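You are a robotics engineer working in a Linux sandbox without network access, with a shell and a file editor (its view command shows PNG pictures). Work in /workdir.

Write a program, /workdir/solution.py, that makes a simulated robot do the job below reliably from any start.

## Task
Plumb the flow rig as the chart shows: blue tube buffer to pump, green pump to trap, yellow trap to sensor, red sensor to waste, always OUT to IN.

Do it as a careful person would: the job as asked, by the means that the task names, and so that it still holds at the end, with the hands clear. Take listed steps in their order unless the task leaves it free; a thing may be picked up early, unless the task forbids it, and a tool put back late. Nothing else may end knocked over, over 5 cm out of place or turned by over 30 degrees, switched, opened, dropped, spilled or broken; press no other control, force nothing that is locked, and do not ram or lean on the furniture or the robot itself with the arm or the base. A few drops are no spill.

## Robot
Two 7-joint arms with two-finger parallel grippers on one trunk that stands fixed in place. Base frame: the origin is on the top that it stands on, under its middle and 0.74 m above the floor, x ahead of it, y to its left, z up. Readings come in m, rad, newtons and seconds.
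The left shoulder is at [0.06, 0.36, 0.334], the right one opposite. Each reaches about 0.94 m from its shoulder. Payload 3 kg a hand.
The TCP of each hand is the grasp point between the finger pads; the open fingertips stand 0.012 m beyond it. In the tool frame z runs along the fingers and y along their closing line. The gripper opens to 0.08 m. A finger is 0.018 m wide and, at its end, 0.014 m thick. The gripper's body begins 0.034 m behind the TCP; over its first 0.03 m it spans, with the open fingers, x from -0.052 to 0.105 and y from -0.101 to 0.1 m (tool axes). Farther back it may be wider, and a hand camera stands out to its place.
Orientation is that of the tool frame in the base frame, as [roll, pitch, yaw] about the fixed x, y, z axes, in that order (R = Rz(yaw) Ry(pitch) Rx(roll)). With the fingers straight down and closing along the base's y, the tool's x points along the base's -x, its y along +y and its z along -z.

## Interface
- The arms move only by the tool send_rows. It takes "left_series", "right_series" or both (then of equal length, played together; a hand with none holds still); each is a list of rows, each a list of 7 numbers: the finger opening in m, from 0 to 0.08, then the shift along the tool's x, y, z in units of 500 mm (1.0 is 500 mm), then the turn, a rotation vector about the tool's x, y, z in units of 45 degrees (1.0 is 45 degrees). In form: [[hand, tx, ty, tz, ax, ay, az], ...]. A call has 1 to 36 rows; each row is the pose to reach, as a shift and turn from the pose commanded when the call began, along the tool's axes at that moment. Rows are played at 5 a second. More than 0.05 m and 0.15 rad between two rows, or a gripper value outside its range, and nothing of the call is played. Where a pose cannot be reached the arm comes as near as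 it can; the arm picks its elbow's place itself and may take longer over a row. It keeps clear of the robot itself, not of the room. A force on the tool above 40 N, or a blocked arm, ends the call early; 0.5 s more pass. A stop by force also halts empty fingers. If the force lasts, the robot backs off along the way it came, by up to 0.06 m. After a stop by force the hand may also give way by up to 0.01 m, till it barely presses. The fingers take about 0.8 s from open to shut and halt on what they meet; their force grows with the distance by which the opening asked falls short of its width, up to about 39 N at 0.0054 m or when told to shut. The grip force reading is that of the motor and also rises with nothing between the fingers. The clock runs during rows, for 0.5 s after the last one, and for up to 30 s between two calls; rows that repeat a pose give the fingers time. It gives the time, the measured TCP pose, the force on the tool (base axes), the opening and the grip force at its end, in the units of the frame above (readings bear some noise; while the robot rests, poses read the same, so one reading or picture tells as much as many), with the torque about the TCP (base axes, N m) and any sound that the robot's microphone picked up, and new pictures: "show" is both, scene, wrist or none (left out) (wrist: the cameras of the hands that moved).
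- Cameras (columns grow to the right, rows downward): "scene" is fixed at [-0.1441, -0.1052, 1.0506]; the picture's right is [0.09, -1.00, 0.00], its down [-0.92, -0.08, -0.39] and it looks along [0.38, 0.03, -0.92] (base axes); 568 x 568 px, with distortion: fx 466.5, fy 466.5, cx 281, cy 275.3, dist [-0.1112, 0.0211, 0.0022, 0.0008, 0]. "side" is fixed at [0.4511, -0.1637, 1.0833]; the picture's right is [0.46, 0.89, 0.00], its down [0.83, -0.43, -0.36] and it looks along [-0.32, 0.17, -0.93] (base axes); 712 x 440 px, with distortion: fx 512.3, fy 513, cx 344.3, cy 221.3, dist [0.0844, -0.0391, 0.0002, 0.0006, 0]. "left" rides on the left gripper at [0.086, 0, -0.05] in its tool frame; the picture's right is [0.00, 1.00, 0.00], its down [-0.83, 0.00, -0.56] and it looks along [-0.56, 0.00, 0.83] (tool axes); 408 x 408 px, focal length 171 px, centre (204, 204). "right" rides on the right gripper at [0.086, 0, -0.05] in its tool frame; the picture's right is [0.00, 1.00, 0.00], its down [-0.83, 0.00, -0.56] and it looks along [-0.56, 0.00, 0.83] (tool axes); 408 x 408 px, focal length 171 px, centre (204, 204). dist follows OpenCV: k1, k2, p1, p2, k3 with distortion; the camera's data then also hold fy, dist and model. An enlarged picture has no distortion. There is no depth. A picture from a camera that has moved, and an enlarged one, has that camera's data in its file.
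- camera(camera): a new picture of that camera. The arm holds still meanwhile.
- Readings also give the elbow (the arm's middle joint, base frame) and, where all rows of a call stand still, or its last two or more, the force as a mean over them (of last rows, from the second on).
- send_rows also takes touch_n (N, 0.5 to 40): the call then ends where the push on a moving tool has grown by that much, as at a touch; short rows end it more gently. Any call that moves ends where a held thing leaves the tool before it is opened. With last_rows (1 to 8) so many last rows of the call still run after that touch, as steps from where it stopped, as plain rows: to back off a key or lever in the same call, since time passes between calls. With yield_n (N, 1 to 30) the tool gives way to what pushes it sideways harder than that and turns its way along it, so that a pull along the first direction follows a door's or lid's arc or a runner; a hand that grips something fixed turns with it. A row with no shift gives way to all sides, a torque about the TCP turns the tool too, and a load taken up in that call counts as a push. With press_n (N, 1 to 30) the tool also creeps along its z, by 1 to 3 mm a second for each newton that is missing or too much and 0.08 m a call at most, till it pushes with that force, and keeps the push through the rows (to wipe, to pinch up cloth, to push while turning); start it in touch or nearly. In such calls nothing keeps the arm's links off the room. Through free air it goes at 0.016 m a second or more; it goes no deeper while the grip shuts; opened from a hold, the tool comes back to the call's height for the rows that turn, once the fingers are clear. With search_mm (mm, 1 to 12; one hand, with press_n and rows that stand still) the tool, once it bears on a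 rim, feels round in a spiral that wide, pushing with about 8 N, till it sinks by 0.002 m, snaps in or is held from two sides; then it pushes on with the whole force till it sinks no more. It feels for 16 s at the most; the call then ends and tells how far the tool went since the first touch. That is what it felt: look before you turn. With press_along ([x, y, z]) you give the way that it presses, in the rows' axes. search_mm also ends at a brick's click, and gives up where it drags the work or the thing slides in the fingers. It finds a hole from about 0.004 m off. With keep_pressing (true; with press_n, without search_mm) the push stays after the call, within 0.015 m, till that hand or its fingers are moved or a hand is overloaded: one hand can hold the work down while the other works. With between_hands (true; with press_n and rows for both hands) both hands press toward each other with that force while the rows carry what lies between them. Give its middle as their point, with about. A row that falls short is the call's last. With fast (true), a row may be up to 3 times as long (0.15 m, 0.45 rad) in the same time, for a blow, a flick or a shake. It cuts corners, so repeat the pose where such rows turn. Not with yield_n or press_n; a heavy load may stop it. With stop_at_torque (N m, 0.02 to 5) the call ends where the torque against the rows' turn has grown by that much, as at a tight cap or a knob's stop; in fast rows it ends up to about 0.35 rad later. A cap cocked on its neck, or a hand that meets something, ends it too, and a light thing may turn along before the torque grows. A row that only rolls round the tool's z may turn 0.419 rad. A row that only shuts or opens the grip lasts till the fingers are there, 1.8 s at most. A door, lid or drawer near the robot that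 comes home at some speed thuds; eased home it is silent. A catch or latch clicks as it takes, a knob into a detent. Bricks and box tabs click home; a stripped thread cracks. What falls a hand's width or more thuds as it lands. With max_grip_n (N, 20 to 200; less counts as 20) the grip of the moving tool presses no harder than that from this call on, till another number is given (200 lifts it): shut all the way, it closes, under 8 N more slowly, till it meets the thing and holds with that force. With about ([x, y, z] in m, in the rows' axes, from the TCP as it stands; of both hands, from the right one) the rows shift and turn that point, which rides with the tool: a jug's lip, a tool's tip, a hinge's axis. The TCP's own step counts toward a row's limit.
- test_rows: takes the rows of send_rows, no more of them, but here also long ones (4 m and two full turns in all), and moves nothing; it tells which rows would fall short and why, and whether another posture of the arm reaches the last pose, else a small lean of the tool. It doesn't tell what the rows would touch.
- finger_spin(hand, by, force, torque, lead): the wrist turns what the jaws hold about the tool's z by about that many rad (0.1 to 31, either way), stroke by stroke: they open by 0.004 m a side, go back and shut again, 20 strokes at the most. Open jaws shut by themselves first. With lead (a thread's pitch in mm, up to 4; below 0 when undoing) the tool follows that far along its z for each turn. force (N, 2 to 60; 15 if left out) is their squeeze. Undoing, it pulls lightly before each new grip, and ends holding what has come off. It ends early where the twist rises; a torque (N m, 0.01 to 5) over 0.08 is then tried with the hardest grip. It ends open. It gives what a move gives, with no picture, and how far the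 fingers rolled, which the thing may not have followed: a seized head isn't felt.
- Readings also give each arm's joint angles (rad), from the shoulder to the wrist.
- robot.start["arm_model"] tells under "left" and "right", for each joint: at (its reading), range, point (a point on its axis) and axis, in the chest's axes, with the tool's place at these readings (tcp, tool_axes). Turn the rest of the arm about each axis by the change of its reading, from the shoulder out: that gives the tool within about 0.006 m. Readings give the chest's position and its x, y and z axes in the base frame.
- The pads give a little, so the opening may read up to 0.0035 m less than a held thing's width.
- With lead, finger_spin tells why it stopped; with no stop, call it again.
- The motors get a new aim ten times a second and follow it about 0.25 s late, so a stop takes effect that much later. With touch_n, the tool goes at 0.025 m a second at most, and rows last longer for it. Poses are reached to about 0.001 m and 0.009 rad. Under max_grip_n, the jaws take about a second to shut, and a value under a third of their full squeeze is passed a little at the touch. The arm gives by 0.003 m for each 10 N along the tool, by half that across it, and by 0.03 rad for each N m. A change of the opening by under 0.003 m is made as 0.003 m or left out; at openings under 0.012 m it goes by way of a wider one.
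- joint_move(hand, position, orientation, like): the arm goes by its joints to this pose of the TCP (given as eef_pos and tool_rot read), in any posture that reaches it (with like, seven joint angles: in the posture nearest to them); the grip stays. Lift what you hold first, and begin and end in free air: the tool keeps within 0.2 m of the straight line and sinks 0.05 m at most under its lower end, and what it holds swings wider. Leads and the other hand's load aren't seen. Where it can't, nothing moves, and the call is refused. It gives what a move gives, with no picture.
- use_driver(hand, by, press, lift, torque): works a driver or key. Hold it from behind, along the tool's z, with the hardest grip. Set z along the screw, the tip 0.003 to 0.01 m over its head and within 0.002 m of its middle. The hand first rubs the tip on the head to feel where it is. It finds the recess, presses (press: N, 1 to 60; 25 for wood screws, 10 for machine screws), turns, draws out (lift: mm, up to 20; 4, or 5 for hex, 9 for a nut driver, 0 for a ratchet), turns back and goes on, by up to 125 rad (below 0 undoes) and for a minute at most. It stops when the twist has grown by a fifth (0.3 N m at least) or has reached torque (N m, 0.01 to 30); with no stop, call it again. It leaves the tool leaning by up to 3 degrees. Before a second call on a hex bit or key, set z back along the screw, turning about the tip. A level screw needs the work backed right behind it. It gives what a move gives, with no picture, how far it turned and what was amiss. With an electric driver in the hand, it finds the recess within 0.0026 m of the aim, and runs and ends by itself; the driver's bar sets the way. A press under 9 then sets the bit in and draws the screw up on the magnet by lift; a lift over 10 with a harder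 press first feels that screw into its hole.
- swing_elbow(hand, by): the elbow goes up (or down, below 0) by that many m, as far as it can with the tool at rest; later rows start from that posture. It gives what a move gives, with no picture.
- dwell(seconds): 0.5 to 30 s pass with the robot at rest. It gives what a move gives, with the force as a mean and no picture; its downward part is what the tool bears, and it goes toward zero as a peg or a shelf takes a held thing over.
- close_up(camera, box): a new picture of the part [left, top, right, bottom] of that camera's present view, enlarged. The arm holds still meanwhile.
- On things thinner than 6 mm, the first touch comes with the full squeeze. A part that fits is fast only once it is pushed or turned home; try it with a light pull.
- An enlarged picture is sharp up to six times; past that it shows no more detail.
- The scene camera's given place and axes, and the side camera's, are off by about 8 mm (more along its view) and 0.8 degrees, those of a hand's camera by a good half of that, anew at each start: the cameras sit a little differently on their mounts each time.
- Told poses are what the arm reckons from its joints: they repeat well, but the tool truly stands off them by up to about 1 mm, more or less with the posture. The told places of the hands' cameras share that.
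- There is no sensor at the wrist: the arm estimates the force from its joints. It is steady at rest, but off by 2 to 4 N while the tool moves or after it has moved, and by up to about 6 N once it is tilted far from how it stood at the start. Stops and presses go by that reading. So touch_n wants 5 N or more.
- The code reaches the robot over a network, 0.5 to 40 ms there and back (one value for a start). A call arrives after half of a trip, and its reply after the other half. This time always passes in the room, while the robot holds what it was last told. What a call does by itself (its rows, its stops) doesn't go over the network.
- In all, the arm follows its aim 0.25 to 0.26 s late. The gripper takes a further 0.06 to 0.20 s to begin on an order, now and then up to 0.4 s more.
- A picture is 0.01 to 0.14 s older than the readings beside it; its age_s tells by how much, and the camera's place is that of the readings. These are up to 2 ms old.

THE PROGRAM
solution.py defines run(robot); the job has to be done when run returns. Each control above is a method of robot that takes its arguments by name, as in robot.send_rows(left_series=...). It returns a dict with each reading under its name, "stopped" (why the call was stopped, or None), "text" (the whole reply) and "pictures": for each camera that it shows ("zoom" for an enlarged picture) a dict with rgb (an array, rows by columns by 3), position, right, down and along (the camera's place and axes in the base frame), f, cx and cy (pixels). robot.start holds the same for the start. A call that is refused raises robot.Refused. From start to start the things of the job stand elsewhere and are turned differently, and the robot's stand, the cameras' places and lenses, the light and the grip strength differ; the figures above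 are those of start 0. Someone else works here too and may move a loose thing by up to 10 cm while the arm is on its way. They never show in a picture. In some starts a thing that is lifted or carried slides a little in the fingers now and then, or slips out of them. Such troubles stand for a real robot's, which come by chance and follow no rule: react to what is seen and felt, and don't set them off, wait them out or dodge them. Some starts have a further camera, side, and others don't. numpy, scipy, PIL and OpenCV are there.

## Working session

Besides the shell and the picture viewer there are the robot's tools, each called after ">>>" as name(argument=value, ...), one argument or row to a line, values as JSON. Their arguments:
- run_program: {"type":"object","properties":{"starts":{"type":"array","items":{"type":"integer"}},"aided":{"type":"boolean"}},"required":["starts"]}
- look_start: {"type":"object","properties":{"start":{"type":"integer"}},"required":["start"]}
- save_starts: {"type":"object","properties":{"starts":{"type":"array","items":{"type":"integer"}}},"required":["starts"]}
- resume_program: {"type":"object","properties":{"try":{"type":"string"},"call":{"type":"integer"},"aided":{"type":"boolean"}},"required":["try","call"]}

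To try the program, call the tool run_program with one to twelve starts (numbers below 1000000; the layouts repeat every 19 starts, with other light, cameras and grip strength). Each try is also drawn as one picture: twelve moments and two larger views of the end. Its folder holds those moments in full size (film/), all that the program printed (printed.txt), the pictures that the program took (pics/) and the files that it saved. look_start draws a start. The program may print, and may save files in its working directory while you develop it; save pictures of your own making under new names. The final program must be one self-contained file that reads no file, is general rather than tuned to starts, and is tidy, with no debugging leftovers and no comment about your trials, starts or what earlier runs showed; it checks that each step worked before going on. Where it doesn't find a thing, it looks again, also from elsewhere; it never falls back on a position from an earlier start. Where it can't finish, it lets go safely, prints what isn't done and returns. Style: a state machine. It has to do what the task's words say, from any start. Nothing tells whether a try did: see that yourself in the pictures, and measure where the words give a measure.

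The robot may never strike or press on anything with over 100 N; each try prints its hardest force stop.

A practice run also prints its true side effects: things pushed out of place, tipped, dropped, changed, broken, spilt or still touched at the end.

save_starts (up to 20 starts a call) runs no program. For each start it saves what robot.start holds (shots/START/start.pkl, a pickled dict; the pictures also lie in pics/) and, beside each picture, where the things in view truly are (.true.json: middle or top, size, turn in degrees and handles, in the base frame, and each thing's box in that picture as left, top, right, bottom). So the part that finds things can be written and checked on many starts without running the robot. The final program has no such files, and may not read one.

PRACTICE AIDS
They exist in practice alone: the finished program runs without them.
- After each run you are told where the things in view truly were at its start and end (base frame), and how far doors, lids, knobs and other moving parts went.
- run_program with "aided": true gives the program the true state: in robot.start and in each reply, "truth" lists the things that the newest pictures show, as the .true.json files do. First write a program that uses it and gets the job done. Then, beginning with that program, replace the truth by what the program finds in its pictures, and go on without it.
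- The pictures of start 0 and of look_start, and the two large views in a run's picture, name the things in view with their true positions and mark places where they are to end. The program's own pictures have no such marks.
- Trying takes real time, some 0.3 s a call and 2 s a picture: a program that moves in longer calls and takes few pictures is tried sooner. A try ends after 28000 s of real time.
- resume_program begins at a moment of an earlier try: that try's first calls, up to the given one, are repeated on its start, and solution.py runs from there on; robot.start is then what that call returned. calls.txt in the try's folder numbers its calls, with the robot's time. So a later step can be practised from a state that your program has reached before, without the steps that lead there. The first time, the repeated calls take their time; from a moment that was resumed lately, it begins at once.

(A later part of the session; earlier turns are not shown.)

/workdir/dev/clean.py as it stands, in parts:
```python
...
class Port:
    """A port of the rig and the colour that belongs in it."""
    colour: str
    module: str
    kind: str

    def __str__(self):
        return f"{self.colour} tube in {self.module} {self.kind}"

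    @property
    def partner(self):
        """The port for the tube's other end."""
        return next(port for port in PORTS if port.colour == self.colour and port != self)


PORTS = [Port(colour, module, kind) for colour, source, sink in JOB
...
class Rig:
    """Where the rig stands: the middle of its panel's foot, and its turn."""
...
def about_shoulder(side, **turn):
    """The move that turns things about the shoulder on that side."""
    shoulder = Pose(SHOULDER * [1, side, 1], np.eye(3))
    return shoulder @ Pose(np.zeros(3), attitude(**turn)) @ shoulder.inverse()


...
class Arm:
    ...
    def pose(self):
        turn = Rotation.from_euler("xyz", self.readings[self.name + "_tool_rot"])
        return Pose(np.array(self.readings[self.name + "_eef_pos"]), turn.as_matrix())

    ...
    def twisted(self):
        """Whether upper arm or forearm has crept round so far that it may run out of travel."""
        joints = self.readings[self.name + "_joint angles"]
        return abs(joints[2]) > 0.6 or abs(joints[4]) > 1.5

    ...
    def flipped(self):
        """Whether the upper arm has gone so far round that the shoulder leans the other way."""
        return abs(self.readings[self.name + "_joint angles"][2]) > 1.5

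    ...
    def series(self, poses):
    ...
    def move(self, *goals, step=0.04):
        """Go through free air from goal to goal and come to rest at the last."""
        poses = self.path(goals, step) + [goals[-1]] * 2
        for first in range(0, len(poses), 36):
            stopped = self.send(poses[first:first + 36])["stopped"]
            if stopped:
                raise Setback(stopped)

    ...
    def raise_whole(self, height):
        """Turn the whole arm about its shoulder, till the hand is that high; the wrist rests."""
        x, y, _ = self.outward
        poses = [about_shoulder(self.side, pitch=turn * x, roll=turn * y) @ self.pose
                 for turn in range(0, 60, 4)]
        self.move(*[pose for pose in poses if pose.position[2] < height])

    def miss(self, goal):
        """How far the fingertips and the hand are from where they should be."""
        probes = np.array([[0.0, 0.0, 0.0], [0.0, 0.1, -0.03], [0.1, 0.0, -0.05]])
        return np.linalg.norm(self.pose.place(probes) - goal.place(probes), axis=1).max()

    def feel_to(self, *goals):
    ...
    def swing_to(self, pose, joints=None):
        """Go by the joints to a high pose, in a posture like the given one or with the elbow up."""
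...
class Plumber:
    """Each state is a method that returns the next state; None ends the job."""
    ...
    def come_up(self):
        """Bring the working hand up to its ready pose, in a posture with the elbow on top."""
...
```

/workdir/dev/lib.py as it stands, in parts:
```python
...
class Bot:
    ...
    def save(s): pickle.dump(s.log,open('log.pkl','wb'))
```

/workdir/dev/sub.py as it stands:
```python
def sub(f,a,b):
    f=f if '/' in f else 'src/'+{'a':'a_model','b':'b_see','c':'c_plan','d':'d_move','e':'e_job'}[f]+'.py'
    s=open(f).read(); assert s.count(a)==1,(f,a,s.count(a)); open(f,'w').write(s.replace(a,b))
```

>>> run_program(
  starts=[3017,3014],
  aided=true,
)

```text
start 3017: the program ran to its end; ended at 697 s after 462 calls; force stops 0; side effects: none; picture: runs/065_start3017/film.png
truly, at the start (base frame, m): yellow tube middle [0.134, 0.146, 0.005]; yellow connector middle [0.229, 0.199, 0.007], turned -73.0 degrees; yellow connector middle [0.238, 0.149, 0.007], turned -74.0 degrees; red tube middle [0.099, 0.075, 0.004]; red connector middle [0.2, 0.053, 0.007], turned -118.0 degrees; red connector middle [0.185, 0.009, 0.007], turned -115.0 degrees; blue tube middle [0.121, -0.09, 0.003]; blue connector middle [0.228, -0.082, 0.007], turned -99.0 degrees; blue connector middle [0.22, -0.132, 0.007], turned -99.0 degrees; green tube middle [0.009, -0.2, 0.003]; green connector middle [0.096, -0.139, 0.007], turned -69.0 degrees; green connector middle [0.114, -0.186, 0.007], turned -69.0 degrees; plumbing chart middle [0.526, 0.012, 0.133], turned -89.0 degrees
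truly, at the end (base frame, m): yellow tube middle [0.176, 0.002, 0.026]; yellow connector middle [0.269, 0.086, 0.047], turned -90.0 degrees; yellow connector middle [0.269, -0.086, 0.047], turned -90.0 degrees; red tube middle [0.171, -0.185, 0.022]; red connector middle [0.269, -0.138, 0.047], turned -90.0 degrees; red connector middle [0.269, -0.224, 0.047], turned -90.0 degrees; blue tube middle [0.18, 0.124, 0.024]; blue connector middle [0.269, 0.224, 0.047], turned -90.0 degrees; blue connector middle [0.269, 0.026, 0.047], turned -90.0 degrees; green tube middle [0.175, 0.056, 0.026]; green connector middle [0.269, 0.138, 0.047], turned -90.0 degrees; green connector middle [0.269, -0.026, 0.047], turned -90.0 degrees
All four tubes are plugged in.
0:svtP 1:svtP 2:svtP 3:svtLvtP 4:svtSsvtFP 5:svtLsvtP 6:svtPI 7:svtSsvtFP

start 3014: the program ran to its end; ended at 730 s after 494 calls; force stops 0; side effects: none; picture: runs/065_start3014/film.png
truly, at the start (base frame, m): yellow tube middle [0.109, 0.169, 0.003]; yellow connector middle [0.215, 0.185, 0.007], turned -95.0 degrees; yellow connector middle [0.21, 0.135, 0.007], turned -95.0 degrees; red tube middle [0.14, 0.003, 0.003]; red connector middle [0.217, 0.077, 0.007], turned -60.0 degrees; red connector middle [0.242, 0.033, 0.007], turned -60.0 degrees; blue tube middle [0.079, -0.122, 0.003]; blue connector middle [0.154, -0.046, 0.007], turned -58.0 degrees; blue connector middle [0.18, -0.088, 0.007], turned -58.0 degrees; green tube middle [0.135, -0.218, 0.003]; green connector middle [0.24, -0.234, 0.007], turned -112.0 degrees; green connector middle [0.221, -0.28, 0.007], turned -112.0 degrees; plumbing chart middle [0.514, 0.0, 0.133], turned -87.0 degrees
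truly, at the end (base frame, m): yellow tube middle [0.176, 0.002, 0.026]; yellow connector middle [0.269, 0.086, 0.047], turned -90.0 degrees; yellow connector middle [0.269, -0.086, 0.047], turned -90.0 degrees; red tube middle [0.172, -0.185, 0.021]; red connector middle [0.269, -0.138, 0.047], turned -90.0 degrees; red connector middle [0.269, -0.224, 0.047], turned -90.0 degrees; blue tube middle [0.18, 0.125, 0.024]; blue connector middle [0.269, 0.224, 0.047], turned -90.0 degrees; blue connector middle [0.269, 0.026, 0.047], turned -90.0 degrees; green tube middle [0.175, 0.056, 0.025]; green connector middle [0.269, 0.138, 0.047], turned -90.0 degrees; green connector middle [0.269, -0.026, 0.047], turned -90.0 degrees
All four tubes are plugged in.
0:svtLvtP 1:svtP 2:svtP 3:svtLsvtP 4:svtSsvtFP 5:svtP 6:svtLsvtPI 7:svtSsvtFP
```

```bash
cd /workdir && ls dev; cat > dev/probe.py <<'EOF'

def run(robot):
    r = robot.start
    print({k: v for k, v in r.items() if k not in ('pictures', 'arm_model', 'truth')}['text'])
EOF
cat dev/clean.py dev/probe.py > solution.py
```

```text
ba.py
ba0.pkl
body.py
body2.py
body3.py
build.sh
chk.py
clean.py
col.pkl
col.py
dec.py
e1.py
e10.py
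e11.py
e2.py
e3.py
e4.py
e5.py
e6.py
e7.py
e8.py
e9.py
final_060.py
final_064.py
first.py
flip.py
fold.py
g.py
geo.py
gs.py
he.py
ik.py
kin.py
lay.py
ld.py
lib.py
mont.py
off.py
ov.py
post.py
pr.py
r14.py
reach.py
reachfit.py
seat.py
sh.py
sid.py
slide.py
slips.py
sub.py
sum.py
t1.py
t2.py
t3.py
t4.py
t5.py
t6.py
t7.py
t8.py
t9.py
t_see.py
top.py
vw.py
wall.py
wrap.py
x_cycle.py
x_drop.py
x_hoist.py
x_hook.py
x_kin.py
x_link.py
x_press.py
x_pull.py
x_reach.py
x_stuck.py
x_up.py
```

>>> resume_program(
  try="064_start3017",
  call=451,
  aided=true,
)

```text
start 3017: the program ran to its end; ended at 635 s after 0 calls; force stops 0; side effects: none; picture: runs/066_start3017/film.png
truly, at the start (base frame, m): yellow tube middle [0.134, 0.146, 0.005]; yellow connector middle [0.229, 0.199, 0.007], turned -73.0 degrees; yellow connector middle [0.238, 0.149, 0.007], turned -74.0 degrees; red tube middle [0.099, 0.075, 0.004]; red connector middle [0.2, 0.053, 0.007], turned -118.0 degrees; red connector middle [0.185, 0.009, 0.007], turned -115.0 degrees; blue tube middle [0.121, -0.09, 0.003]; blue connector middle [0.228, -0.082, 0.007], turned -99.0 degrees; blue connector middle [0.22, -0.132, 0.007], turned -99.0 degrees; green tube middle [0.009, -0.2, 0.003]; green connector middle [0.096, -0.139, 0.007], turned -69.0 degrees; green connector middle [0.114, -0.186, 0.007], turned -69.0 degrees; plumbing chart middle [0.526, 0.012, 0.133], turned -89.0 degrees
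truly, at the end (base frame, m): yellow tube middle [0.157, 0.011, 0.022]; yellow connector middle [0.103, -0.102, 0.007], turned 131.0 degrees; yellow connector middle [0.105, 0.11, 0.008], turned -178.0 degrees; red tube middle [0.378, 0.416, 0.006]; red connector middle [0.358, 0.526, 0.007], turned -2.0 degrees; red connector middle [0.411, 0.509, 0.01], turned -2.0 degrees; blue tube middle [0.18, 0.126, 0.025]; blue connector middle [0.269, 0.224, 0.047], turned -90.0 degrees; blue connector middle [0.269, 0.026, 0.047], turned -90.0 degrees; green tube middle [0.175, 0.056, 0.024]; green connector middle [0.269, 0.138, 0.047], turned -90.0 degrees; green connector middle [0.269, -0.026, 0.047], turned -90.0 degrees; plumbing chart middle [0.526, 0.012, 0.133], turned -89.0 degrees
time_s: 635.2
left_eef_pos: [0.1392, 0.0365, 0.0417]
left_tool_rot: [3.14, 0.232, 1.574]
left_contact_force: [-1.9, 0.0, -1.9]
left_mean force: [-1.81, 0.25, -1.71]
left_ft_torque: [0.09, -0.5, 0.03]
left_width: 0.0176
left_grasp_force: 0.1
left_joint angles: [1.859, 0.412, -0.747, 2.89, -0.925, -0.456, 0.532]
left_elbow: [0.062, 0.1699, 0.599]
right_eef_pos: [0.5402, -0.419, 0.5499]
right_tool_rot: [3.138, 0.0, 3.141]
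right_contact_force: [0.0, -1.5, 1.0]
right_mean force: [0.04, -1.45, 1.03]
right_ft_torque: [0.16, 0.1, -0.08]
right_width: 0.0797
right_grasp_force: 0.1
right_joint angles: [1.054, -0.407, -0.92, 1.73, -0.319, 1.662, 0.147]
right_elbow: [0.0781, -0.461, 0.644]
left joints allow a turn about the tool's z of: [4.363, -3.491]
chest position: [0.0002, -0.0001, 0.3339]
chest axes: [[1.0, 0.0, 0.0], [0.0, 1.0, 0.0], [0.0, 0.0, 1.0]]
```

>>> resume_program(
  try="064_start3017",
  call=457,
  aided=true,
)

```text
start 3017: the program ran to its end; ended at 641 s after 0 calls; force stops 0; side effects: none; picture: runs/067_start3017/film.png
truly, at the start (base frame, m): yellow tube middle [0.134, 0.146, 0.005]; yellow connector middle [0.229, 0.199, 0.007], turned -73.0 degrees; yellow connector middle [0.238, 0.149, 0.007], turned -74.0 degrees; red tube middle [0.099, 0.075, 0.004]; red connector middle [0.2, 0.053, 0.007], turned -118.0 degrees; red connector middle [0.185, 0.009, 0.007], turned -115.0 degrees; blue tube middle [0.121, -0.09, 0.003]; blue connector middle [0.228, -0.082, 0.007], turned -99.0 degrees; blue connector middle [0.22, -0.132, 0.007], turned -99.0 degrees; green tube middle [0.009, -0.2, 0.003]; green connector middle [0.096, -0.139, 0.007], turned -69.0 degrees; green connector middle [0.114, -0.186, 0.007], turned -69.0 degrees; plumbing chart middle [0.526, 0.012, 0.133], turned -89.0 degrees
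truly, at the end (base frame, m): yellow tube middle [0.157, 0.011, 0.022]; yellow connector middle [0.103, -0.102, 0.007], turned 131.0 degrees; yellow connector middle [0.105, 0.11, 0.008], turned -178.0 degrees; red tube middle [0.378, 0.416, 0.006]; red connector middle [0.358, 0.526, 0.007], turned -2.0 degrees; red connector middle [0.411, 0.509, 0.01], turned -2.0 degrees; blue tube middle [0.18, 0.126, 0.025]; blue connector middle [0.269, 0.026, 0.047], turned -90.0 degrees; green tube middle [0.175, 0.056, 0.024]; green connector middle [0.269, -0.026, 0.047], turned -90.0 degrees; plumbing chart middle [0.526, 0.012, 0.133], turned -89.0 degrees
time_s: 640.9
left_eef_pos: [0.1695, 0.0218, 0.1319]
left_tool_rot: [-3.1, 0.181, 1.997]
left_contact_force: [1.2, -0.3, -1.6]
left_ft_torque: [-0.06, -0.04, -0.18]
left_width: 0.0797
left_grasp_force: 0.2
left_joint angles: [2.382, 0.447, -1.389, 2.571, -2.053, -0.567, 2.08]
left_elbow: [0.0069, 0.1978, 0.6131]
left hand out of reach, approached as far as the arm can: row 1 (row 1: joint 6, 7 at its end (1 is at the shoulder); short by 0.017 m and 0.105 rad)
right_eef_pos: [0.5402, -0.4192, 0.55]
right_tool_rot: [3.138, 0.0, 3.141]
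right_contact_force: [0.0, -1.0, 0.2]
right_ft_torque: [0.14, 0.06, -0.06]
right_width: 0.0797
right_grasp_force: 0.0
right_joint angles: [1.054, -0.407, -0.92, 1.73, -0.319, 1.662, 0.147]
right_elbow: [0.0779, -0.461, 0.6441]
left joints allow a turn about the tool's z of: [6.283, 0.0]
chest position: [0.0002, -0.0001, 0.3339]
chest axes: [[1.0, 0.0, 0.0], [0.0, 1.0, 0.0], [0.0, 0.0, 1.0]]
```

```bash
cd /workdir && cat runs/05[6-9]_*/printed.txt runs/06[0-5]_*/printed.txt | grep -v "^0:" | cut -c1-110 | sed 's/row [0-9]*/row N/' | sort | uniq -c | sort -rn; grep -l "come up" runs/*/printed.txt; cat dev/x_up.py | head -60; cat dev/kin.py | head -60
```

```text
     97 All four tubes are plugged in.
     14 seek: the hand doesn't come up
      8 Not done: green tube in PUMP OUT; green tube in TRAP IN; yellow tube in TRAP OUT; yellow tube in SENSOR IN; re
      7 lay_out: the tube is caught
      6 fetch: injected drop
      5 stow: injected drop
      5 hover: the hand doesn't get over the connector
      4 press: stopped in row N (right hand): the force on the tool passed its limit at 40 N (the readings are from af
      3 stow: it found no way there; nothing moved
      3 fetch: stopped in row N (left hand): the held thing left the tool; the commanded pose is now the measured one
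      2 stow: stopped in row N (right hand): the held thing left the tool; the commanded pose is now the measured one
      2 carry: stopped in row N (right hand): the held thing left the tool; the commanded pose is now the measured one
      1 take: stopped in row N (left hand): the held thing left the tool; the commanded pose is now the measured one
      1 stow: the tube doesn't come up
      1 fetch: the connector slipped out
      1 fetch: stopped in row N (right hand): the held thing left the tool; the commanded pose is now the measured one
      1 carry: the tube is caught
      1 carry: stopped in row N (right hand): the held thing left the tool; the commanded pose is now the measured on
      1 carry: stopped in row N (right hand): the arm was blocked (arm near the robot's body); the commanded pose is n
      1 carry: stopped in row N (left hand): the held thing left the tool; the commanded pose is now the measured one
      1 carry: stopped in row N (left hand): the arm was blocked (arm near the robot's body); the commanded pose is no
      1 aim: the connector slipped out
      1 aim: stopped in row N (left hand): the held thing left the tool; the commanded pose is now the measured one
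      1 DROP stow yellow [ 0.38  0.46  0.44 -9.25 48.37] [[0.36, -0.37, 0.02], [0.31, -0.46, 0.01], [0.29, -0.44, 0.01
      1 DROP stow yellow [  0.32   0.32   0.44 -20.     0.  ] [[0.25, -0.37, 0.0], [0.26, -0.26, 0.01], [0.33, -0.3, 0
      1 DROP stow yellow [  0.3    0.04   0.44 -20.     0.  ] [[0.21, 0.05, 0.04], [0.3, 0.03, 0.09], [0.23, -0.07, 0.
      1 DROP stow yellow [  0.3    0.02   0.44 -20.     0.  ] [[0.16, -0.04, 0.01], [0.22, -0.11, 0.02], [0.21, -0.13,
      1 DROP stow red [  0.31   0.18   0.44 -20.     0.  ] [[0.15, 0.12, 0.01], [0.26, 0.15, 0.01], [0.22, 0.13, 0.01]
      1 DROP fetch yellow [  0.33   0.43   0.44 -19.43   2.58] [[0.23, -0.37, 0.02], [0.3, -0.44, 0.01], [0.28, -0.46,
      1 DROP fetch yellow [  0.31   0.11   0.44 -20.     0.  ] [[0.13, -0.05, 0.01], [-0.02, -0.06, 0.01], [0.23, -0.1
      1 DROP fetch red [  0.32   0.32   0.44 -20.     0.  ] [[0.22, 0.31, 0.02], [0.26, 0.41, 0.01], [0.3, 0.36, 0.01]
      1 DROP fetch red [  0.31   0.17   0.44 -20.     0.  ] [[0.2, 0.17, 0.04], [0.23, 0.28, 0.01], [0.3, 0.18, 0.09]]
      1 DROP fetch red [  0.31   0.15   0.44 -20.     0.  ] [[0.25, 0.12, 0.06], [0.29, 0.21, 0.09], [0.25, 0.22, 0.01
      1 DROP fetch red [  0.31   0.14   0.44 -20.     0.  ] [[0.21, 0.13, 0.06], [0.24, 0.21, 0.01], [0.29, 0.17, 0.02
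      1 DEV LIMIT
runs/018_start20/printed.txt
runs/021_start24/printed.txt
runs/024_start36/printed.txt
runs/028_start49/printed.txt
runs/028_start50/printed.txt
runs/028_start52/printed.txt
runs/028_start54/printed.txt
runs/029_start38/printed.txt
runs/031_start44/printed.txt
runs/036_start2/printed.txt
runs/052_start2017/printed.txt
runs/058_start2118/printed.txt
runs/062_start2144/printed.txt
runs/064_start3017/printed.txt
def run(robot):
    p = Plumber(robot); arm = p.arm = p.arms[1]; arm.rig = Rig(0.28, 0, 0, 0); arm.opening = 0.08
    print(arm.pose.position, arm.readings['right_joint angles'])
    arm.raise_whole(0.31)
    print(arm.pose.position, arm.readings['right_joint angles'], arm.readings['text'][-200:])
    p.come_up()
    print(arm.pose.position, arm.readings['right_joint angles'], arm.twisted)
import numpy as np,pickle
from scipy.spatial.transform import Rotation as Rot
np.set_printoptions(precision=3,suppress=True,linewidth=170)
S=pickle.load(open('/workdir/shots/0/start.pkl','rb'))
def fk(h,q,full=False):
    m=S['arm_model'][h]; R=np.eye(3); t=np.array([0,0,0.334]); pts=[];axs=[]
    for a,p,d in zip(m['axis'],m['point'],np.array(q)-m['at']):
        a=np.array(a);p=np.array(p); pts.append(R@p+t); axs.append(R@a)
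        Q=Rot.from_rotvec(a*d).as_matrix(); t=t+R@(p-Q@p); R=R@Q
    p=R@np.array(m['tcp'])+t; Rt=R@np.array(m['tool_axes']).T
    return (p,Rt,np.array(pts),np.array(axs)) if full else (p,Rt)
if __name__=='__main__':
    for run in ('006','007'):
        L=pickle.load(open(f'runs/{run}_start0/log.pkl','rb')); prev=None
        for p in L:
            if p['cam'] in('left','right'):
                h=p['cam']; q=p['last'][h+'_joint angles']
                if q==prev: continue
                prev=q
                P,R,pts,ax=fk(h,q,True)
                print(h,p['poses'][h][0],np.array(q),'elbow',np.array(p['last'][h+'_elbow']),'wrist',pts[5],(P-p['poses'][h][0])*1000)
```

```bash
cd /workdir && cat > dev/probe.py <<'EOF'

def run(robot):
    np.set_printoptions(precision=3, suppress=True)
    p = Plumber(robot); arm = p.arm = p.arms[0]; arm.rig = Rig(0.28, 0, 0, 0); arm.opening = 0.08
    print([ (np.round(r,2).tolist()) for r in robot.start['arm_model']['left']['range']] if 'arm_model' in robot.start else '')
    def show(t): print(t, arm.pose.position, arm.readings['left_joint angles'], [l for l in arm.readings['text'].split('\n') if 'reach' in l or 'stop' in l])
    show('start')
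    x, y, _ = arm.outward
    poses = [about_shoulder(arm.side, pitch=turn * x, roll=turn * y) @ arm.pose for turn in range(0, 60, 4)]
    poses = [q for q in poses if q.position[2] < 0.31]
    print(len(poses), poses[-1].position, robot.test_rows(**arm.series(poses))['text'])
    for goal in (poses[len(poses)//2], poses[-1]):
        try:
            arm.swing_to(goal, list(arm.readings['left_joint angles']))
        except (Setback, robot.Refused) as e: print('ERR', e)
        show('hop')
        print(arm.readings['time_s'])
    p.come_up(); show('up')
EOF
cat dev/clean.py dev/probe.py > solution.py
```

```text
(no output)
```

>>> resume_program(
  try="064_start3017",
  call=457,
  aided=true,
)

```text
start 3017: the program ran to its end; ended at 651 s after 6 calls; force stops 0; side effects: none; picture: runs/068_start3017/film.png
truly, at the start (base frame, m): yellow tube middle [0.134, 0.146, 0.005]; yellow connector middle [0.229, 0.199, 0.007], turned -73.0 degrees; yellow connector middle [0.238, 0.149, 0.007], turned -74.0 degrees; red tube middle [0.099, 0.075, 0.004]; red connector middle [0.2, 0.053, 0.007], turned -118.0 degrees; red connector middle [0.185, 0.009, 0.007], turned -115.0 degrees; blue tube middle [0.121, -0.09, 0.003]; blue connector middle [0.228, -0.082, 0.007], turned -99.0 degrees; blue connector middle [0.22, -0.132, 0.007], turned -99.0 degrees; green tube middle [0.009, -0.2, 0.003]; green connector middle [0.096, -0.139, 0.007], turned -69.0 degrees; green connector middle [0.114, -0.186, 0.007], turned -69.0 degrees; plumbing chart middle [0.526, 0.012, 0.133], turned -89.0 degrees
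truly, at the end (base frame, m): yellow tube middle [0.157, 0.011, 0.022]; yellow connector middle [0.103, -0.102, 0.007], turned 131.0 degrees; yellow connector middle [0.105, 0.11, 0.008], turned -178.0 degrees; red tube middle [0.378, 0.416, 0.006]; red connector middle [0.358, 0.526, 0.007], turned -2.0 degrees; blue tube middle [0.18, 0.126, 0.025]; blue connector middle [0.269, 0.224, 0.047], turned -90.0 degrees; blue connector middle [0.269, 0.026, 0.047], turned -90.0 degrees; green tube middle [0.175, 0.056, 0.024]; green connector middle [0.269, 0.138, 0.047], turned -90.0 degrees; green connector middle [0.269, -0.026, 0.047], turned -90.0 degrees; plumbing chart middle [0.526, 0.012, 0.133], turned -89.0 degrees
[[-2.86, 2.86], [-1.73, 1.73], [-2.86, 2.86], [0.1, 3.04], [-2.86, 2.86], [-0.58, 3.12], [-3.65, 2.08]]
start [0.17  0.022 0.132] [2.382, 0.447, -1.389, 2.571, -2.053, -0.567, 2.08] ['left hand out of reach, approached as far as the arm can: row 1 (row 1: joint 6, 7 at its end (1 is at the shoulder); short by 0.017 m and 0.105 rad)']
7 [ 0.176 -0.03   0.294] left hand would fall short: row 5, 6, 7 (row 5: joint 1, 6, 7 at its end (1 is at the shoulder); short by 0.026 m and 0.07 rad; another posture of the arm reaches the last pose)
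hop [ 0.178 -0.011  0.21 ] [2.321, -0.967, -1.3, 2.84, -1.471, 0.789, 1.04] []
643.9
hop [ 0.177 -0.031  0.294] [2.215, -1.045, -1.08, 2.838, -1.447, 0.757, 1.035] []
645.0
up [ 0.25 -0.02  0.29] [1.11, -0.318, -0.003, 2.529, 0.002, 0.93, 1.101] []
```

```bash
cd /workdir && for r in 062_start2144 058_start2118 052_start2017 036_start2; do echo == $r; grep -B5 -A6 "SETBACK the hand doesn't come up" runs/$r/dev.txt | cut -c1-260 | head -30; done; sed -n 95,210p src/a_model.py
```

```text
== 062_start2144
CHOOSE_PORT yellow tube in TRAP OUT left
SEEK yellow tube in SENSOR IN left
    #681 998.9 send l ['touch_n'] p [0.2517 0.0861 0.1038] [-0.5 12.9 -0.2] F [0.9, -1.4, -0.5] w 0.0799 q [ 2.9  0.3 -1.5  2.9  0.8  0.2  0.5] ey 0.2498 left hand out of reach, approached as far as the arm can: row 2 (row 2: joint 1 at its end (1 is at the sh
    #682 999.8 send l  p [0.2515 0.0839 0.106 ] [-0.3 12.7 -0.6] F [0.6, -1.6, -0.5] w 0.0799 q [ 2.9  0.5 -1.5  2.9  1.1  0.3  0.3] ey 0.24 left hand out of reach, approached as far as the arm can: row 1 (row 1: joint 1 at its end (1 is at the shoulder); shor
    #683 1000.7 send l  p [0.2534 0.0825 0.1069] [-0.3 12.6 -0.6] F [0.5, -1.7, -0.5] w 0.0799 q [ 2.9  0.5 -1.5  2.9  1.1  0.3  0.3] ey 0.2389 left hand out of reach, approached as far as the arm can: row 2 (row 2: joint 1 at its end (1 is at the shoulder); s
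  SETBACK the hand doesn't come up
RECOVER yellow tube in SENSOR IN left
    #684 1001.6 send l  p [0.2533 0.0825 0.1069] [-0.3 12.6 -0.6] F [0.4, -1.7, -0.5] w 0.0799 q [ 2.9  0.5 -1.5  2.9  1.1  0.3  0.3] ey 0.2389 stops so far: 1, the hardest at 40 N
    #685 1002.3 send l  p [0.254  0.0821 0.1078] [-0.3 12.6 -0.6] F [0.6, -1.8, -0.6] w 0.0799 q [ 2.9  0.5 -1.5  2.9  1.1  0.3  0.4] ey 0.239 left hand out of reach, approached as far as the arm can: row 1 (row 1: joint 1 at its end (1 is at the shoulder); sh
SEEK yellow tube in SENSOR IN left
      test no: row 2 (row 2: joint 1 at its end (1 is at the shoulder); short by 0.208 m and 0.209 rad; another postu
      test no: row 3 (row 3: joint 1 at its end (1 is at the shoulder); short by 0.143 m and 0.105 rad; another postu
== 058_start2118
== 052_start2017
== 036_start2
CHOOSE_PORT blue tube in PUMP IN right
SEEK blue tube in BUFFER OUT right
    #762 659.1 send r ['touch_n'] p [0.2495 0.0252 0.1498] [ 0.2 25.4  0.1] F [-2.1, 0.3, 1.3] w 0.0798 q [ 2.9  0.3 -1.6  2.7 -0.4  0.3  1.6] ey -0.255 right hand out of reach, approached as far as the arm can: row 5 (row 5: joint 1 at its end (1 is at the sh
    #763 659.9 send r  p [0.2493 0.0258 0.1506] [ 0.3 25.4  0. ] F [-1.7, -0.2, 1.3] w 0.0798 q [ 2.9  0.3 -1.6  2.7 -0.4  0.3  1.6] ey -0.255 right hand out of reach, approached as far as the arm can: row 1 (row 1: joint 1 at its end (1 is at the shoulder); s
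    #764 660.8 send r  p [0.2504 0.0275 0.1514] [ 0.2 25.4  0. ] F [-1.4, -1.2, 0.7] w 0.0798 q [ 2.9  0.3 -1.6  2.7 -0.3  0.3  1.6] ey -0.253 right hand out of reach, approached as far as the arm can: row 2 (row 2: joint 1 at its end (1 is at the shoulder); s
  SETBACK the hand doesn't come up
RECOVER blue tube in BUFFER OUT right
    #765 661.7 send r  p [0.2504 0.0275 0.1514] [ 0.2 25.4  0. ] F [-1.3, -1.1, 1.0] w 0.0798 q [ 2.9  0.3 -1.6  2.7 -0.3  0.3  1.6] ey -0.253 hardest press of base, trunk or arm so far: 87 N | stops so far: 9, the hardest at 40 N
    #766 662.4 send r  p [0.2527 0.0283 0.1532] [ 0.2 25.4  0.1] F [-0.5, -0.3, 0.1] w 0.0798 q [ 2.9  0.3 -1.6  2.7 -0.3  0.3  1.5] ey -0.2519 right hand out of reach, approached as far as the arm can: row 1 (row 1: joint 1 at its end (1 is at the shoulder); 
SEEK blue tube in BUFFER OUT right
      test no:  row 1 (row 1: joint 1 at its end (1 is at the shoulder); short by 0.137 m and 0.436 rad; another post
    #769 665.0 send r  p [0.2507 0.0193 0.2904] [ 0.3 -0.1 -0. ] F [-1.7, -0.6, 0.7] w 0.0798 q [ 2.1 -0.6 -1.   2.5 -0.5  1.   1.5] ey -0.433 hardest press of base, trunk or arm so far: 87 N | stops so far: 9, the hardest at 40 N
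        """The port for the tube's other end."""
        return next(port for port in PORTS if port.colour == self.colour and port != self)


PORTS = [Port(colour, module, kind) for colour, source, sink in JOB
         for module, kind in ((source, "OUT"), (sink, "IN"))]


@dataclass
class Pose:
    position: np.ndarray
    axes: np.ndarray

    def __matmul__(self, other):
        return Pose(self.place(other.position), self.axes @ other.axes)

    def place(self, points):
        return self.position + np.asarray(points) @ self.axes.T

    def inverse(self):
        return Pose(-self.position @ self.axes, self.axes.T)

    def shifted(self, shift):
        return Pose(self.position + shift, self.axes)

    def drawn_back(self, distance):
        return self.shifted(-distance * self.axes[:, 2])

    def at_height(self, z):
        return self.shifted((z - self.position[2]) * UP)

    def is_near(self, other, distance, turn):
        return (np.linalg.norm(self.position - other.position) < distance
                and np.abs(self.axes - other.axes).max() < np.radians(turn))

    def towards(self, goal, step, turn=0.12):
        """Poses on the straight way to the goal, at most step (m) and turn (rad) apart."""
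        shift = goal.position - self.position
        twist = Rotation.from_matrix(self.axes.T @ goal.axes).as_rotvec()
        count = int(max(np.linalg.norm(shift) / step, np.linalg.norm(twist) / turn)) + 1
        return [Pose(self.position + part * shift,
                     self.axes @ Rotation.from_rotvec(part * twist).as_matrix())
                for part in np.arange(1, count + 1) / count]


@dataclass
class Connector:
    centre: np.ndarray
    axis: np.ndarray  # from the tube to the nose
    quality: float = 1.0

    def at(self, along):
        return self.centre + np.multiply.outer(along, self.axis)

    def rims(self, rear, front, radius):
        """Points round the two ends of a cylinder on the connector's axis."""
        side = unit(np.cross(self.axis, UP + [1e-3, 0.0, 0.0]))
        ring = CIRCLE @ np.array([side, np.cross(self.axis, side)])
        return (self.at([rear, front])[:, None] + radius * ring).reshape(-1, 3)


class Rig:
    """Where the rig stands: the middle of its panel's foot, and its turn."""

    def __init__(self, x, y, z, yaw):
        self.pose = np.array([x, y, z, yaw])
        self.origin, self.yaw, self.axes = self.pose[:3], yaw, attitude(yaw)
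        self.inward = self.axes[:, 0]

    def to_base(self, points):
        return self.origin + np.asarray(points) @ self.axes.T

    def to_rig(self, points):
        return (np.asarray(points) - self.origin) @ self.axes

    @staticmethod
    def module_y(module):
        return MODULE_PITCH * ((len(MODULES) - 1) / 2 - MODULES.index(module))

    @classmethod
    def port_y(cls, port):
        paired = sum(other.module == port.module for other in PORTS) > 1
        return cls.module_y(port.module) + paired * PORT_OFFSETS[port.kind]

    def mouth(self, port):
        return self.to_base([0.0, self.port_y(port), PORT_HEIGHT])

    def outward(self, port):
        """The way along the panel from the port's partner to the port."""
        return np.sign(self.port_y(port) - self.port_y(port.partner)) * self.axes[:, 1]

    def seat(self, port):
        """A connector that is home in this port."""
        return Connector(self.mouth(port) - COLLAR[1] * self.inward, self.inward)

    def siding(self, side):
        """The middle of the siding on that side."""
        return np.array([SIDING_MIDDLE[0], self.origin[1] + side * SIDING_MIDDLE[1], 0.0])

    def clearance(self, points, plugged):
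        """The least distance of the points from the rig, the plugged connectors and the walls."""
        half = self.module_y(MODULES[0]) + MODULE_PITCH / 2
        reach = (COLLAR[1] - RELIEF[0]) / 2
        # Upright blocks: middle x and y, half length and width, a radius round that, and height.
        blocks = [(MODULE_DEPTH / 2, 0.0, MODULE_DEPTH / 2, half, 0.0, MODULE_HEIGHT)]
        blocks += [(0.046, self.module_y(module), 0.0, 0.0, radius, height)
                   for module, (radius, height) in MODULE_TOPS.items()]
        blocks += [(-reach, self.port_y(port), reach, COLLAR[2], 0.0, PORT_HEIGHT + COLLAR[2])
                   for port in plugged]
        blocks, local = np.array(blocks), self.to_rig(points)[:, None]
        beside = np.maximum(np.abs(local[..., :2] - blocks[:, :2]) - blocks[:, 2:4], 0.0)
        beside = np.maximum(np.linalg.norm(beside, axis=-1) - blocks[:, 4], 0.0)
        apart = np.hypot(beside, np.maximum(local[..., 2] - blocks[:, 5], 0.0))
        return float(min(apart.min(), (WALLS - local[..., :2]).min()))

grep: runs/052_start2017/dev.txt: No such file or directory
```

```bash
cd /workdir && python3 -c "
from PIL import Image
import glob
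fs=['runs/064_start3017/pics/%d_zoom.png'%i for i in (907,910,913)]
ims=[Image.open(f).convert('RGB') for f in fs]
im=Image.open('runs/064_start3017/film/11_1100s.png').convert('RGB'); print(im.size,[i.size for i in ims])
w,h=im.size
ims.append(im.crop((int(w*.15),int(h*.35),int(w*.65),int(h*.85))))
out=Image.new('RGB',(1400,1400))
for k,i in enumerate(ims): out.paste(i.resize((700,700),Image.LANCZOS),(700*(k%2),700*(k//2)))
out.save('v/a.png')"
```

```text
(640, 400) [(408, 408), (408, 408), (408, 408)]
```

View /workdir/v/a.png

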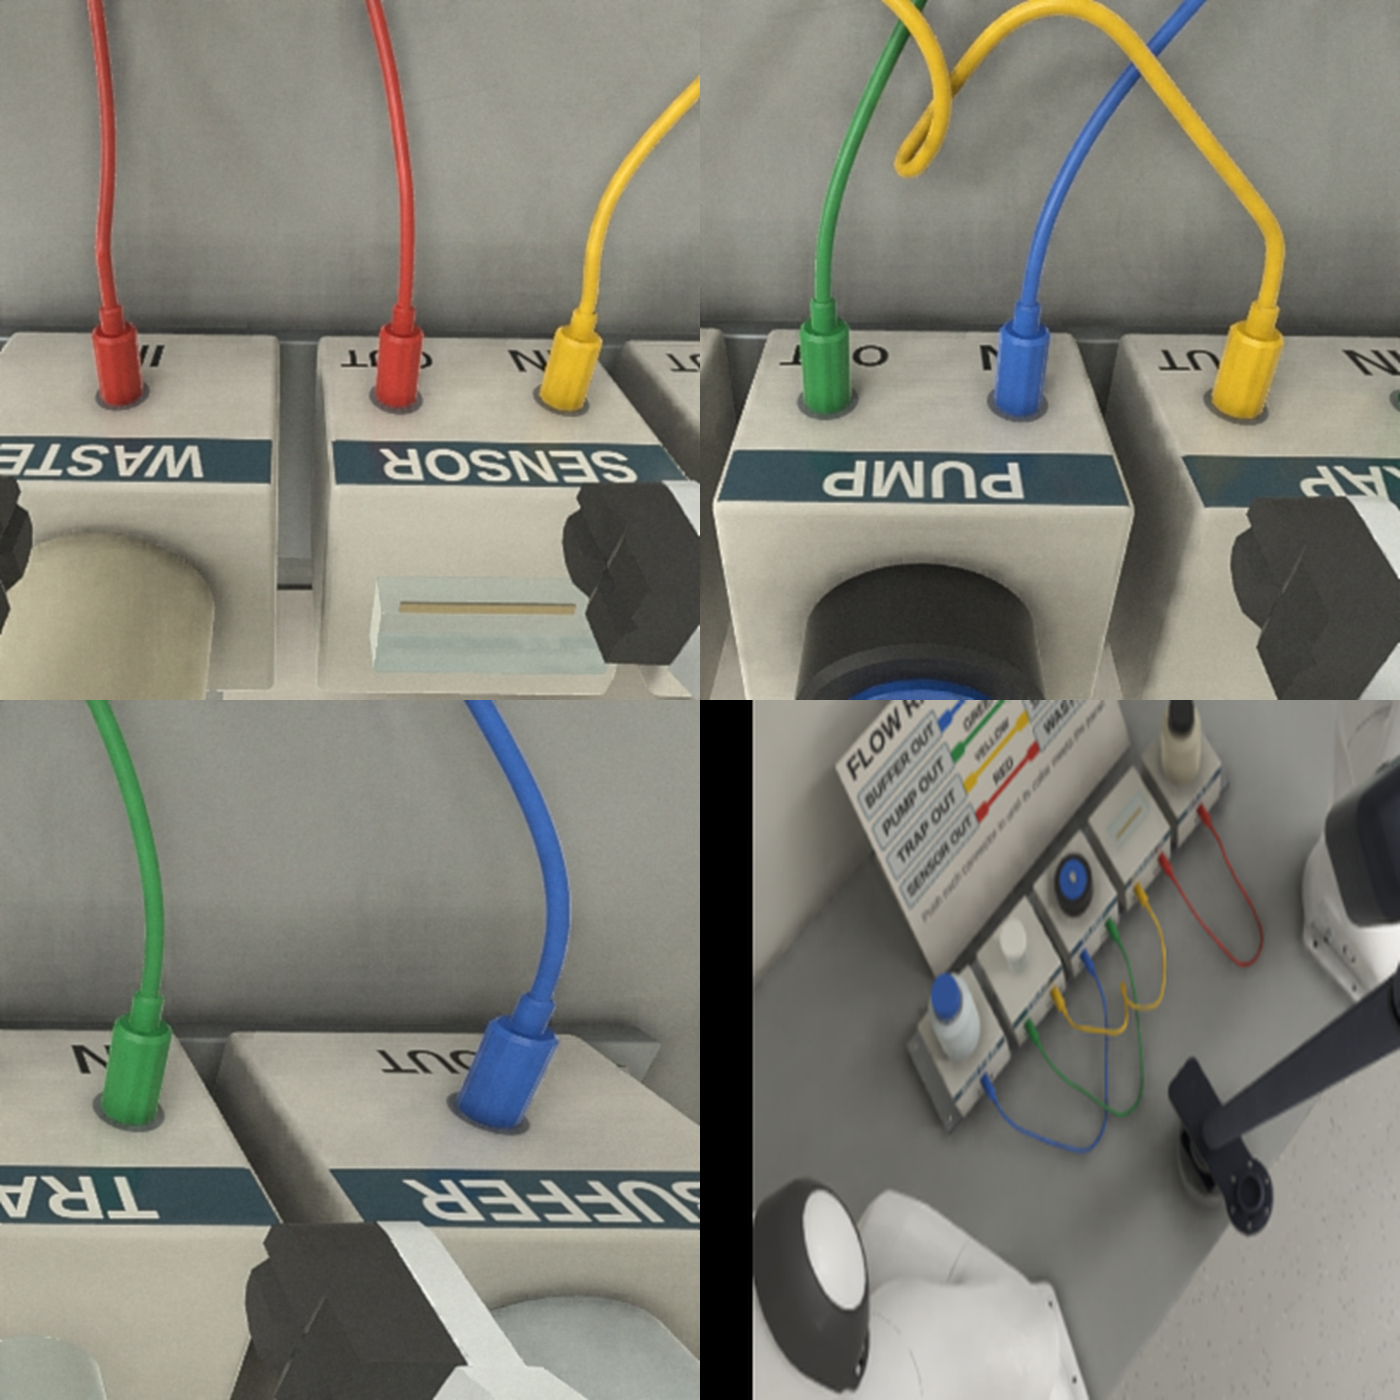

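```bash
cd /workdir && cat dev/sub.py && python3 - <<'EOF'
exec(open('dev/sub.py').read())
sub('d', '''        """Turn the whole arm about its shoulder, till the hand is that high; the wrist rests."""
        x, y, _ = self.outward
        poses = [about_shoulder(self.side, pitch=turn * x, roll=turn * y) @ self.pose
                 for turn in range(0, 60, 4)]
        self.move(*[pose for pose in poses if pose.position[2] < height])
''', '''        """Turn the whole arm about its shoulder, till the hand is that high; the wrist rests.

        Where a joint comes to its end with the hand above the rig, another posture takes over."""
        x, y, _ = self.outward
        poses = [about_shoulder(self.side, pitch=turn * x, roll=turn * y) @ self.pose
                 for turn in range(0, 60, 4)]
        poses = [pose for pose in poses if pose.position[2] < height]
        self.move(*poses)
        if 0.19 < self.pose.position[2] < poses[-1].position[2] - 0.02:
            self.swing_to(poses[-1], list(self.joints))
''')
sub('d', '''    @property
    def beside(self):''', '''    @property
    def joints(self):
        return self.readings[self.name + "_joint angles"]

    @property
    def beside(self):''')
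sub('d', '''        joints = self.readings[self.name + "_joint angles"]
        return abs(joints[2]) > 0.6 or abs(joints[4]) > 1.5''', '''        return abs(self.joints[2]) > 0.6 or abs(self.joints[4]) > 1.5''')
sub('d', '''abs(self.readings[self.name + "_joint angles"][2]) > 1.5''', '''abs(self.joints[2]) > 1.5''')
EOF
sed -n 1,94p src/a_model.py; grep -l "hardest press" runs/05*/dev.txt runs/06*/dev.txt
cat > dev/probe.py <<'EOF'

def run(robot):
    np.set_printoptions(precision=3, suppress=True)
    p = Plumber(robot); arm = p.arm = p.arms[0]; arm.rig = Rig(0.28, 0, 0, 0); arm.opening = 0.08
    def show(t): print(t, arm.readings['time_s'], arm.pose.position, arm.readings['left_joint angles'], [l for l in arm.readings['text'].split('\n') if 'reach' in l or 'stop' in l or 'press' in l])
    sw = arm.swing_to
    def sw2(*a): show('before swing'); sw(*a); show('after swing')
    arm.swing_to = sw2
    arm.raise_whole(0.31); show('raised')
    p.come_up(); show('up')
EOF
sh dev/build.sh final; cat dev/clean.py dev/probe.py > solution.py
```

```text
def sub(f,a,b):
    f=f if '/' in f else 'src/'+{'a':'a_model','b':'b_see','c':'c_plan','d':'d_move','e':'e_job'}[f]+'.py'
    s=open(f).read(); assert s.count(a)==1,(f,a,s.count(a)); open(f,'w').write(s.replace(a,b))
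"""Plumb the flow rig: join each module's OUT to the next one's IN with the tube of its colour.

The program is a state machine (class Plumber). Each hand's camera is first calibrated on the
rig's ports. The last two tubes are then stowed in the sidings, the free table to either side of
the rig, so that they won't lie under the loops of the first two. Then, tube by tube, each
connector is looked for, measured from three sides, gripped by its collar (after being laid out
afresh if it lies badly), carried to its port and pressed in until it snaps.
Lengths are in metres and angles in degrees, in the base frame unless a comment says otherwise.
"""
import contextlib
import itertools
from dataclasses import dataclass, field, replace

import cv2
import numpy as np
from scipy.optimize import least_squares
from scipy.spatial.transform import Rotation

# The job: the colour of each tube, the module whose OUT it leaves and the one whose IN it enters.
JOB = (("blue", "BUFFER", "PUMP"), ("green", "PUMP", "TRAP"),
       ("yellow", "TRAP", "SENSOR"), ("red", "SENSOR", "WASTE"))

# The build of the rig. Its frame: x into the panel, y along it to the left, z up from the table.
MODULES = ("BUFFER", "TRAP", "PUMP", "SENSOR", "WASTE")
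MODULE_PITCH, MODULE_WIDTH, MODULE_DEPTH, MODULE_HEIGHT = 0.112, 0.096, 0.095, 0.085
MODULE_TOPS = {"BUFFER": (0.031, 0.19), "TRAP": (0.0185, 0.14), "PUMP": (0.031, 0.11),
               "SENSOR": (0.036, 0.098), "WASTE": (0.031, 0.19)}  # radius and height
PORT_OFFSETS = {"IN": 0.026, "OUT": -0.026}  # a module's only port is in its middle
PORT_HEIGHT, PORT_HOLE, PORT_RING = 0.047, 0.0034, 0.0082
BAND_HEIGHT = 0.0745
WALLS = np.array([0.34, 0.61])  # behind the rig and to its left, with a margin

# A connector along its axis, from its middle: (rear, front, radius) of each part.
COLLAR, RELIEF, NOSE = (-0.013, 0.011, 0.0065), (-0.021, -0.013, 0.0035), (0.011, 0.021, 0.003)
TUBE_RADIUS, TUBE_LENGTH = 0.0023, 0.36

# Paints after white balance: hue, its tolerance, and the saturations of "none" and "all".
PAINTS = {"blue": (226, 14, 0.20, 0.48), "green": (132, 30, 0.12, 0.32),
          "yellow": (49, 21, 0.30, 0.58), "red": (0, 20, 0.26, 0.54)}

# The sidings: the middle of the left one, and the corner at which it begins.
SIDING_MIDDLE, SIDING_CORNER = (0.44, 0.46), (0.29, 0.31)

UP = np.array([0.0, 0.0, 1.0])
CIRCLE = np.array([[np.cos(turn), np.sin(turn)] for turn in np.radians(np.arange(0, 360, 12))])


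def unit(vector):
    return vector / np.linalg.norm(vector, axis=-1, keepdims=True)


def wrap(angle):
    return (angle + 180.0) % 360.0 - 180.0


def grid(*ranges):
    """All combinations of the values in the ranges, along a new last axis."""
    return np.stack(np.meshgrid(*ranges, indexing="ij"), axis=-1)


def attitude(yaw=0.0, pitch=0.0, roll=0.0):
    """The axes (as columns) of a thing that points along +x, turned left, nose up and rolled."""
    return Rotation.from_euler("ZYX", [yaw, -pitch, roll], degrees=True).as_matrix()


def tool_axes(yaw=0.0, tilt=0.0, roll=0.0):
    """Fingers down and the camera behind them; a positive tilt points the fingers forward."""
    return attitude(yaw, tilt, roll) @ np.diag([-1.0, 1.0, -1.0])


def in_siding(points):
    return (points[..., 0] > SIDING_CORNER[0]) & (np.abs(points[..., 1]) > SIDING_CORNER[1])


def heading_of(direction):
    return np.degrees(np.arctan2(direction[1], direction[0]))


def pitch_of(direction):
    return np.degrees(np.arcsin(np.clip(direction[2], -1.0, 1.0)))


@dataclass(frozen=True)
class Port:
    """A port of the rig and the colour that belongs in it."""
    colour: str
    module: str
    kind: str

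    def __str__(self):
        return f"{self.colour} tube in {self.module} {self.kind}"

    @property
    def partner(self):
1949 solution.py
```

>>> resume_program(
  try="064_start3017",
  call=457,
  aided=true,
)

```text
start 3017: the program ran to its end; ended at 648 s after 4 calls; force stops 0; side effects: none; picture: runs/069_start3017/film.png
truly, at the start (base frame, m): yellow tube middle [0.134, 0.146, 0.005]; yellow connector middle [0.229, 0.199, 0.007], turned -73.0 degrees; yellow connector middle [0.238, 0.149, 0.007], turned -74.0 degrees; red tube middle [0.099, 0.075, 0.004]; red connector middle [0.2, 0.053, 0.007], turned -118.0 degrees; red connector middle [0.185, 0.009, 0.007], turned -115.0 degrees; blue tube middle [0.121, -0.09, 0.003]; blue connector middle [0.228, -0.082, 0.007], turned -99.0 degrees; blue connector middle [0.22, -0.132, 0.007], turned -99.0 degrees; green tube middle [0.009, -0.2, 0.003]; green connector middle [0.096, -0.139, 0.007], turned -69.0 degrees; green connector middle [0.114, -0.186, 0.007], turned -69.0 degrees; plumbing chart middle [0.526, 0.012, 0.133], turned -89.0 degrees
truly, at the end (base frame, m): yellow tube middle [0.157, 0.011, 0.022]; yellow connector middle [0.103, -0.102, 0.007], turned 131.0 degrees; yellow connector middle [0.105, 0.11, 0.008], turned -178.0 degrees; red tube middle [0.378, 0.416, 0.006]; red connector middle [0.358, 0.526, 0.007], turned -2.0 degrees; blue tube middle [0.18, 0.126, 0.025]; blue connector middle [0.269, 0.224, 0.047], turned -90.0 degrees; blue connector middle [0.269, 0.026, 0.047], turned -90.0 degrees; green tube middle [0.175, 0.056, 0.024]; green connector middle [0.269, 0.138, 0.047], turned -90.0 degrees; green connector middle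 [0.269, -0.026, 0.047], turned -90.0 degrees; plumbing chart middle [0.526, 0.012, 0.133], turned -89.0 degrees
before swing 642.4 [ 0.178 -0.013  0.213] [2.855, 0.41, -1.901, 2.567, -2.044, -0.572, 2.073] ['left hand out of reach, approached as far as the arm can: row 5 (row 5: joint 1, 6, 7 at its end (1 is at the shoulder); short by 0.026 m and 0.07 rad)']
after swing 645.2 [ 0.176 -0.03   0.293] [1.679, -0.62, -0.59, 2.909, -0.899, 0.257, 0.721] []
raised 645.2 [ 0.176 -0.03   0.293] [1.679, -0.62, -0.59, 2.909, -0.899, 0.257, 0.721] []
up 648.4 [ 0.25 -0.02  0.29] [1.702, -0.38, -0.579, 2.524, -0.248, 0.953, 1.299] []
```

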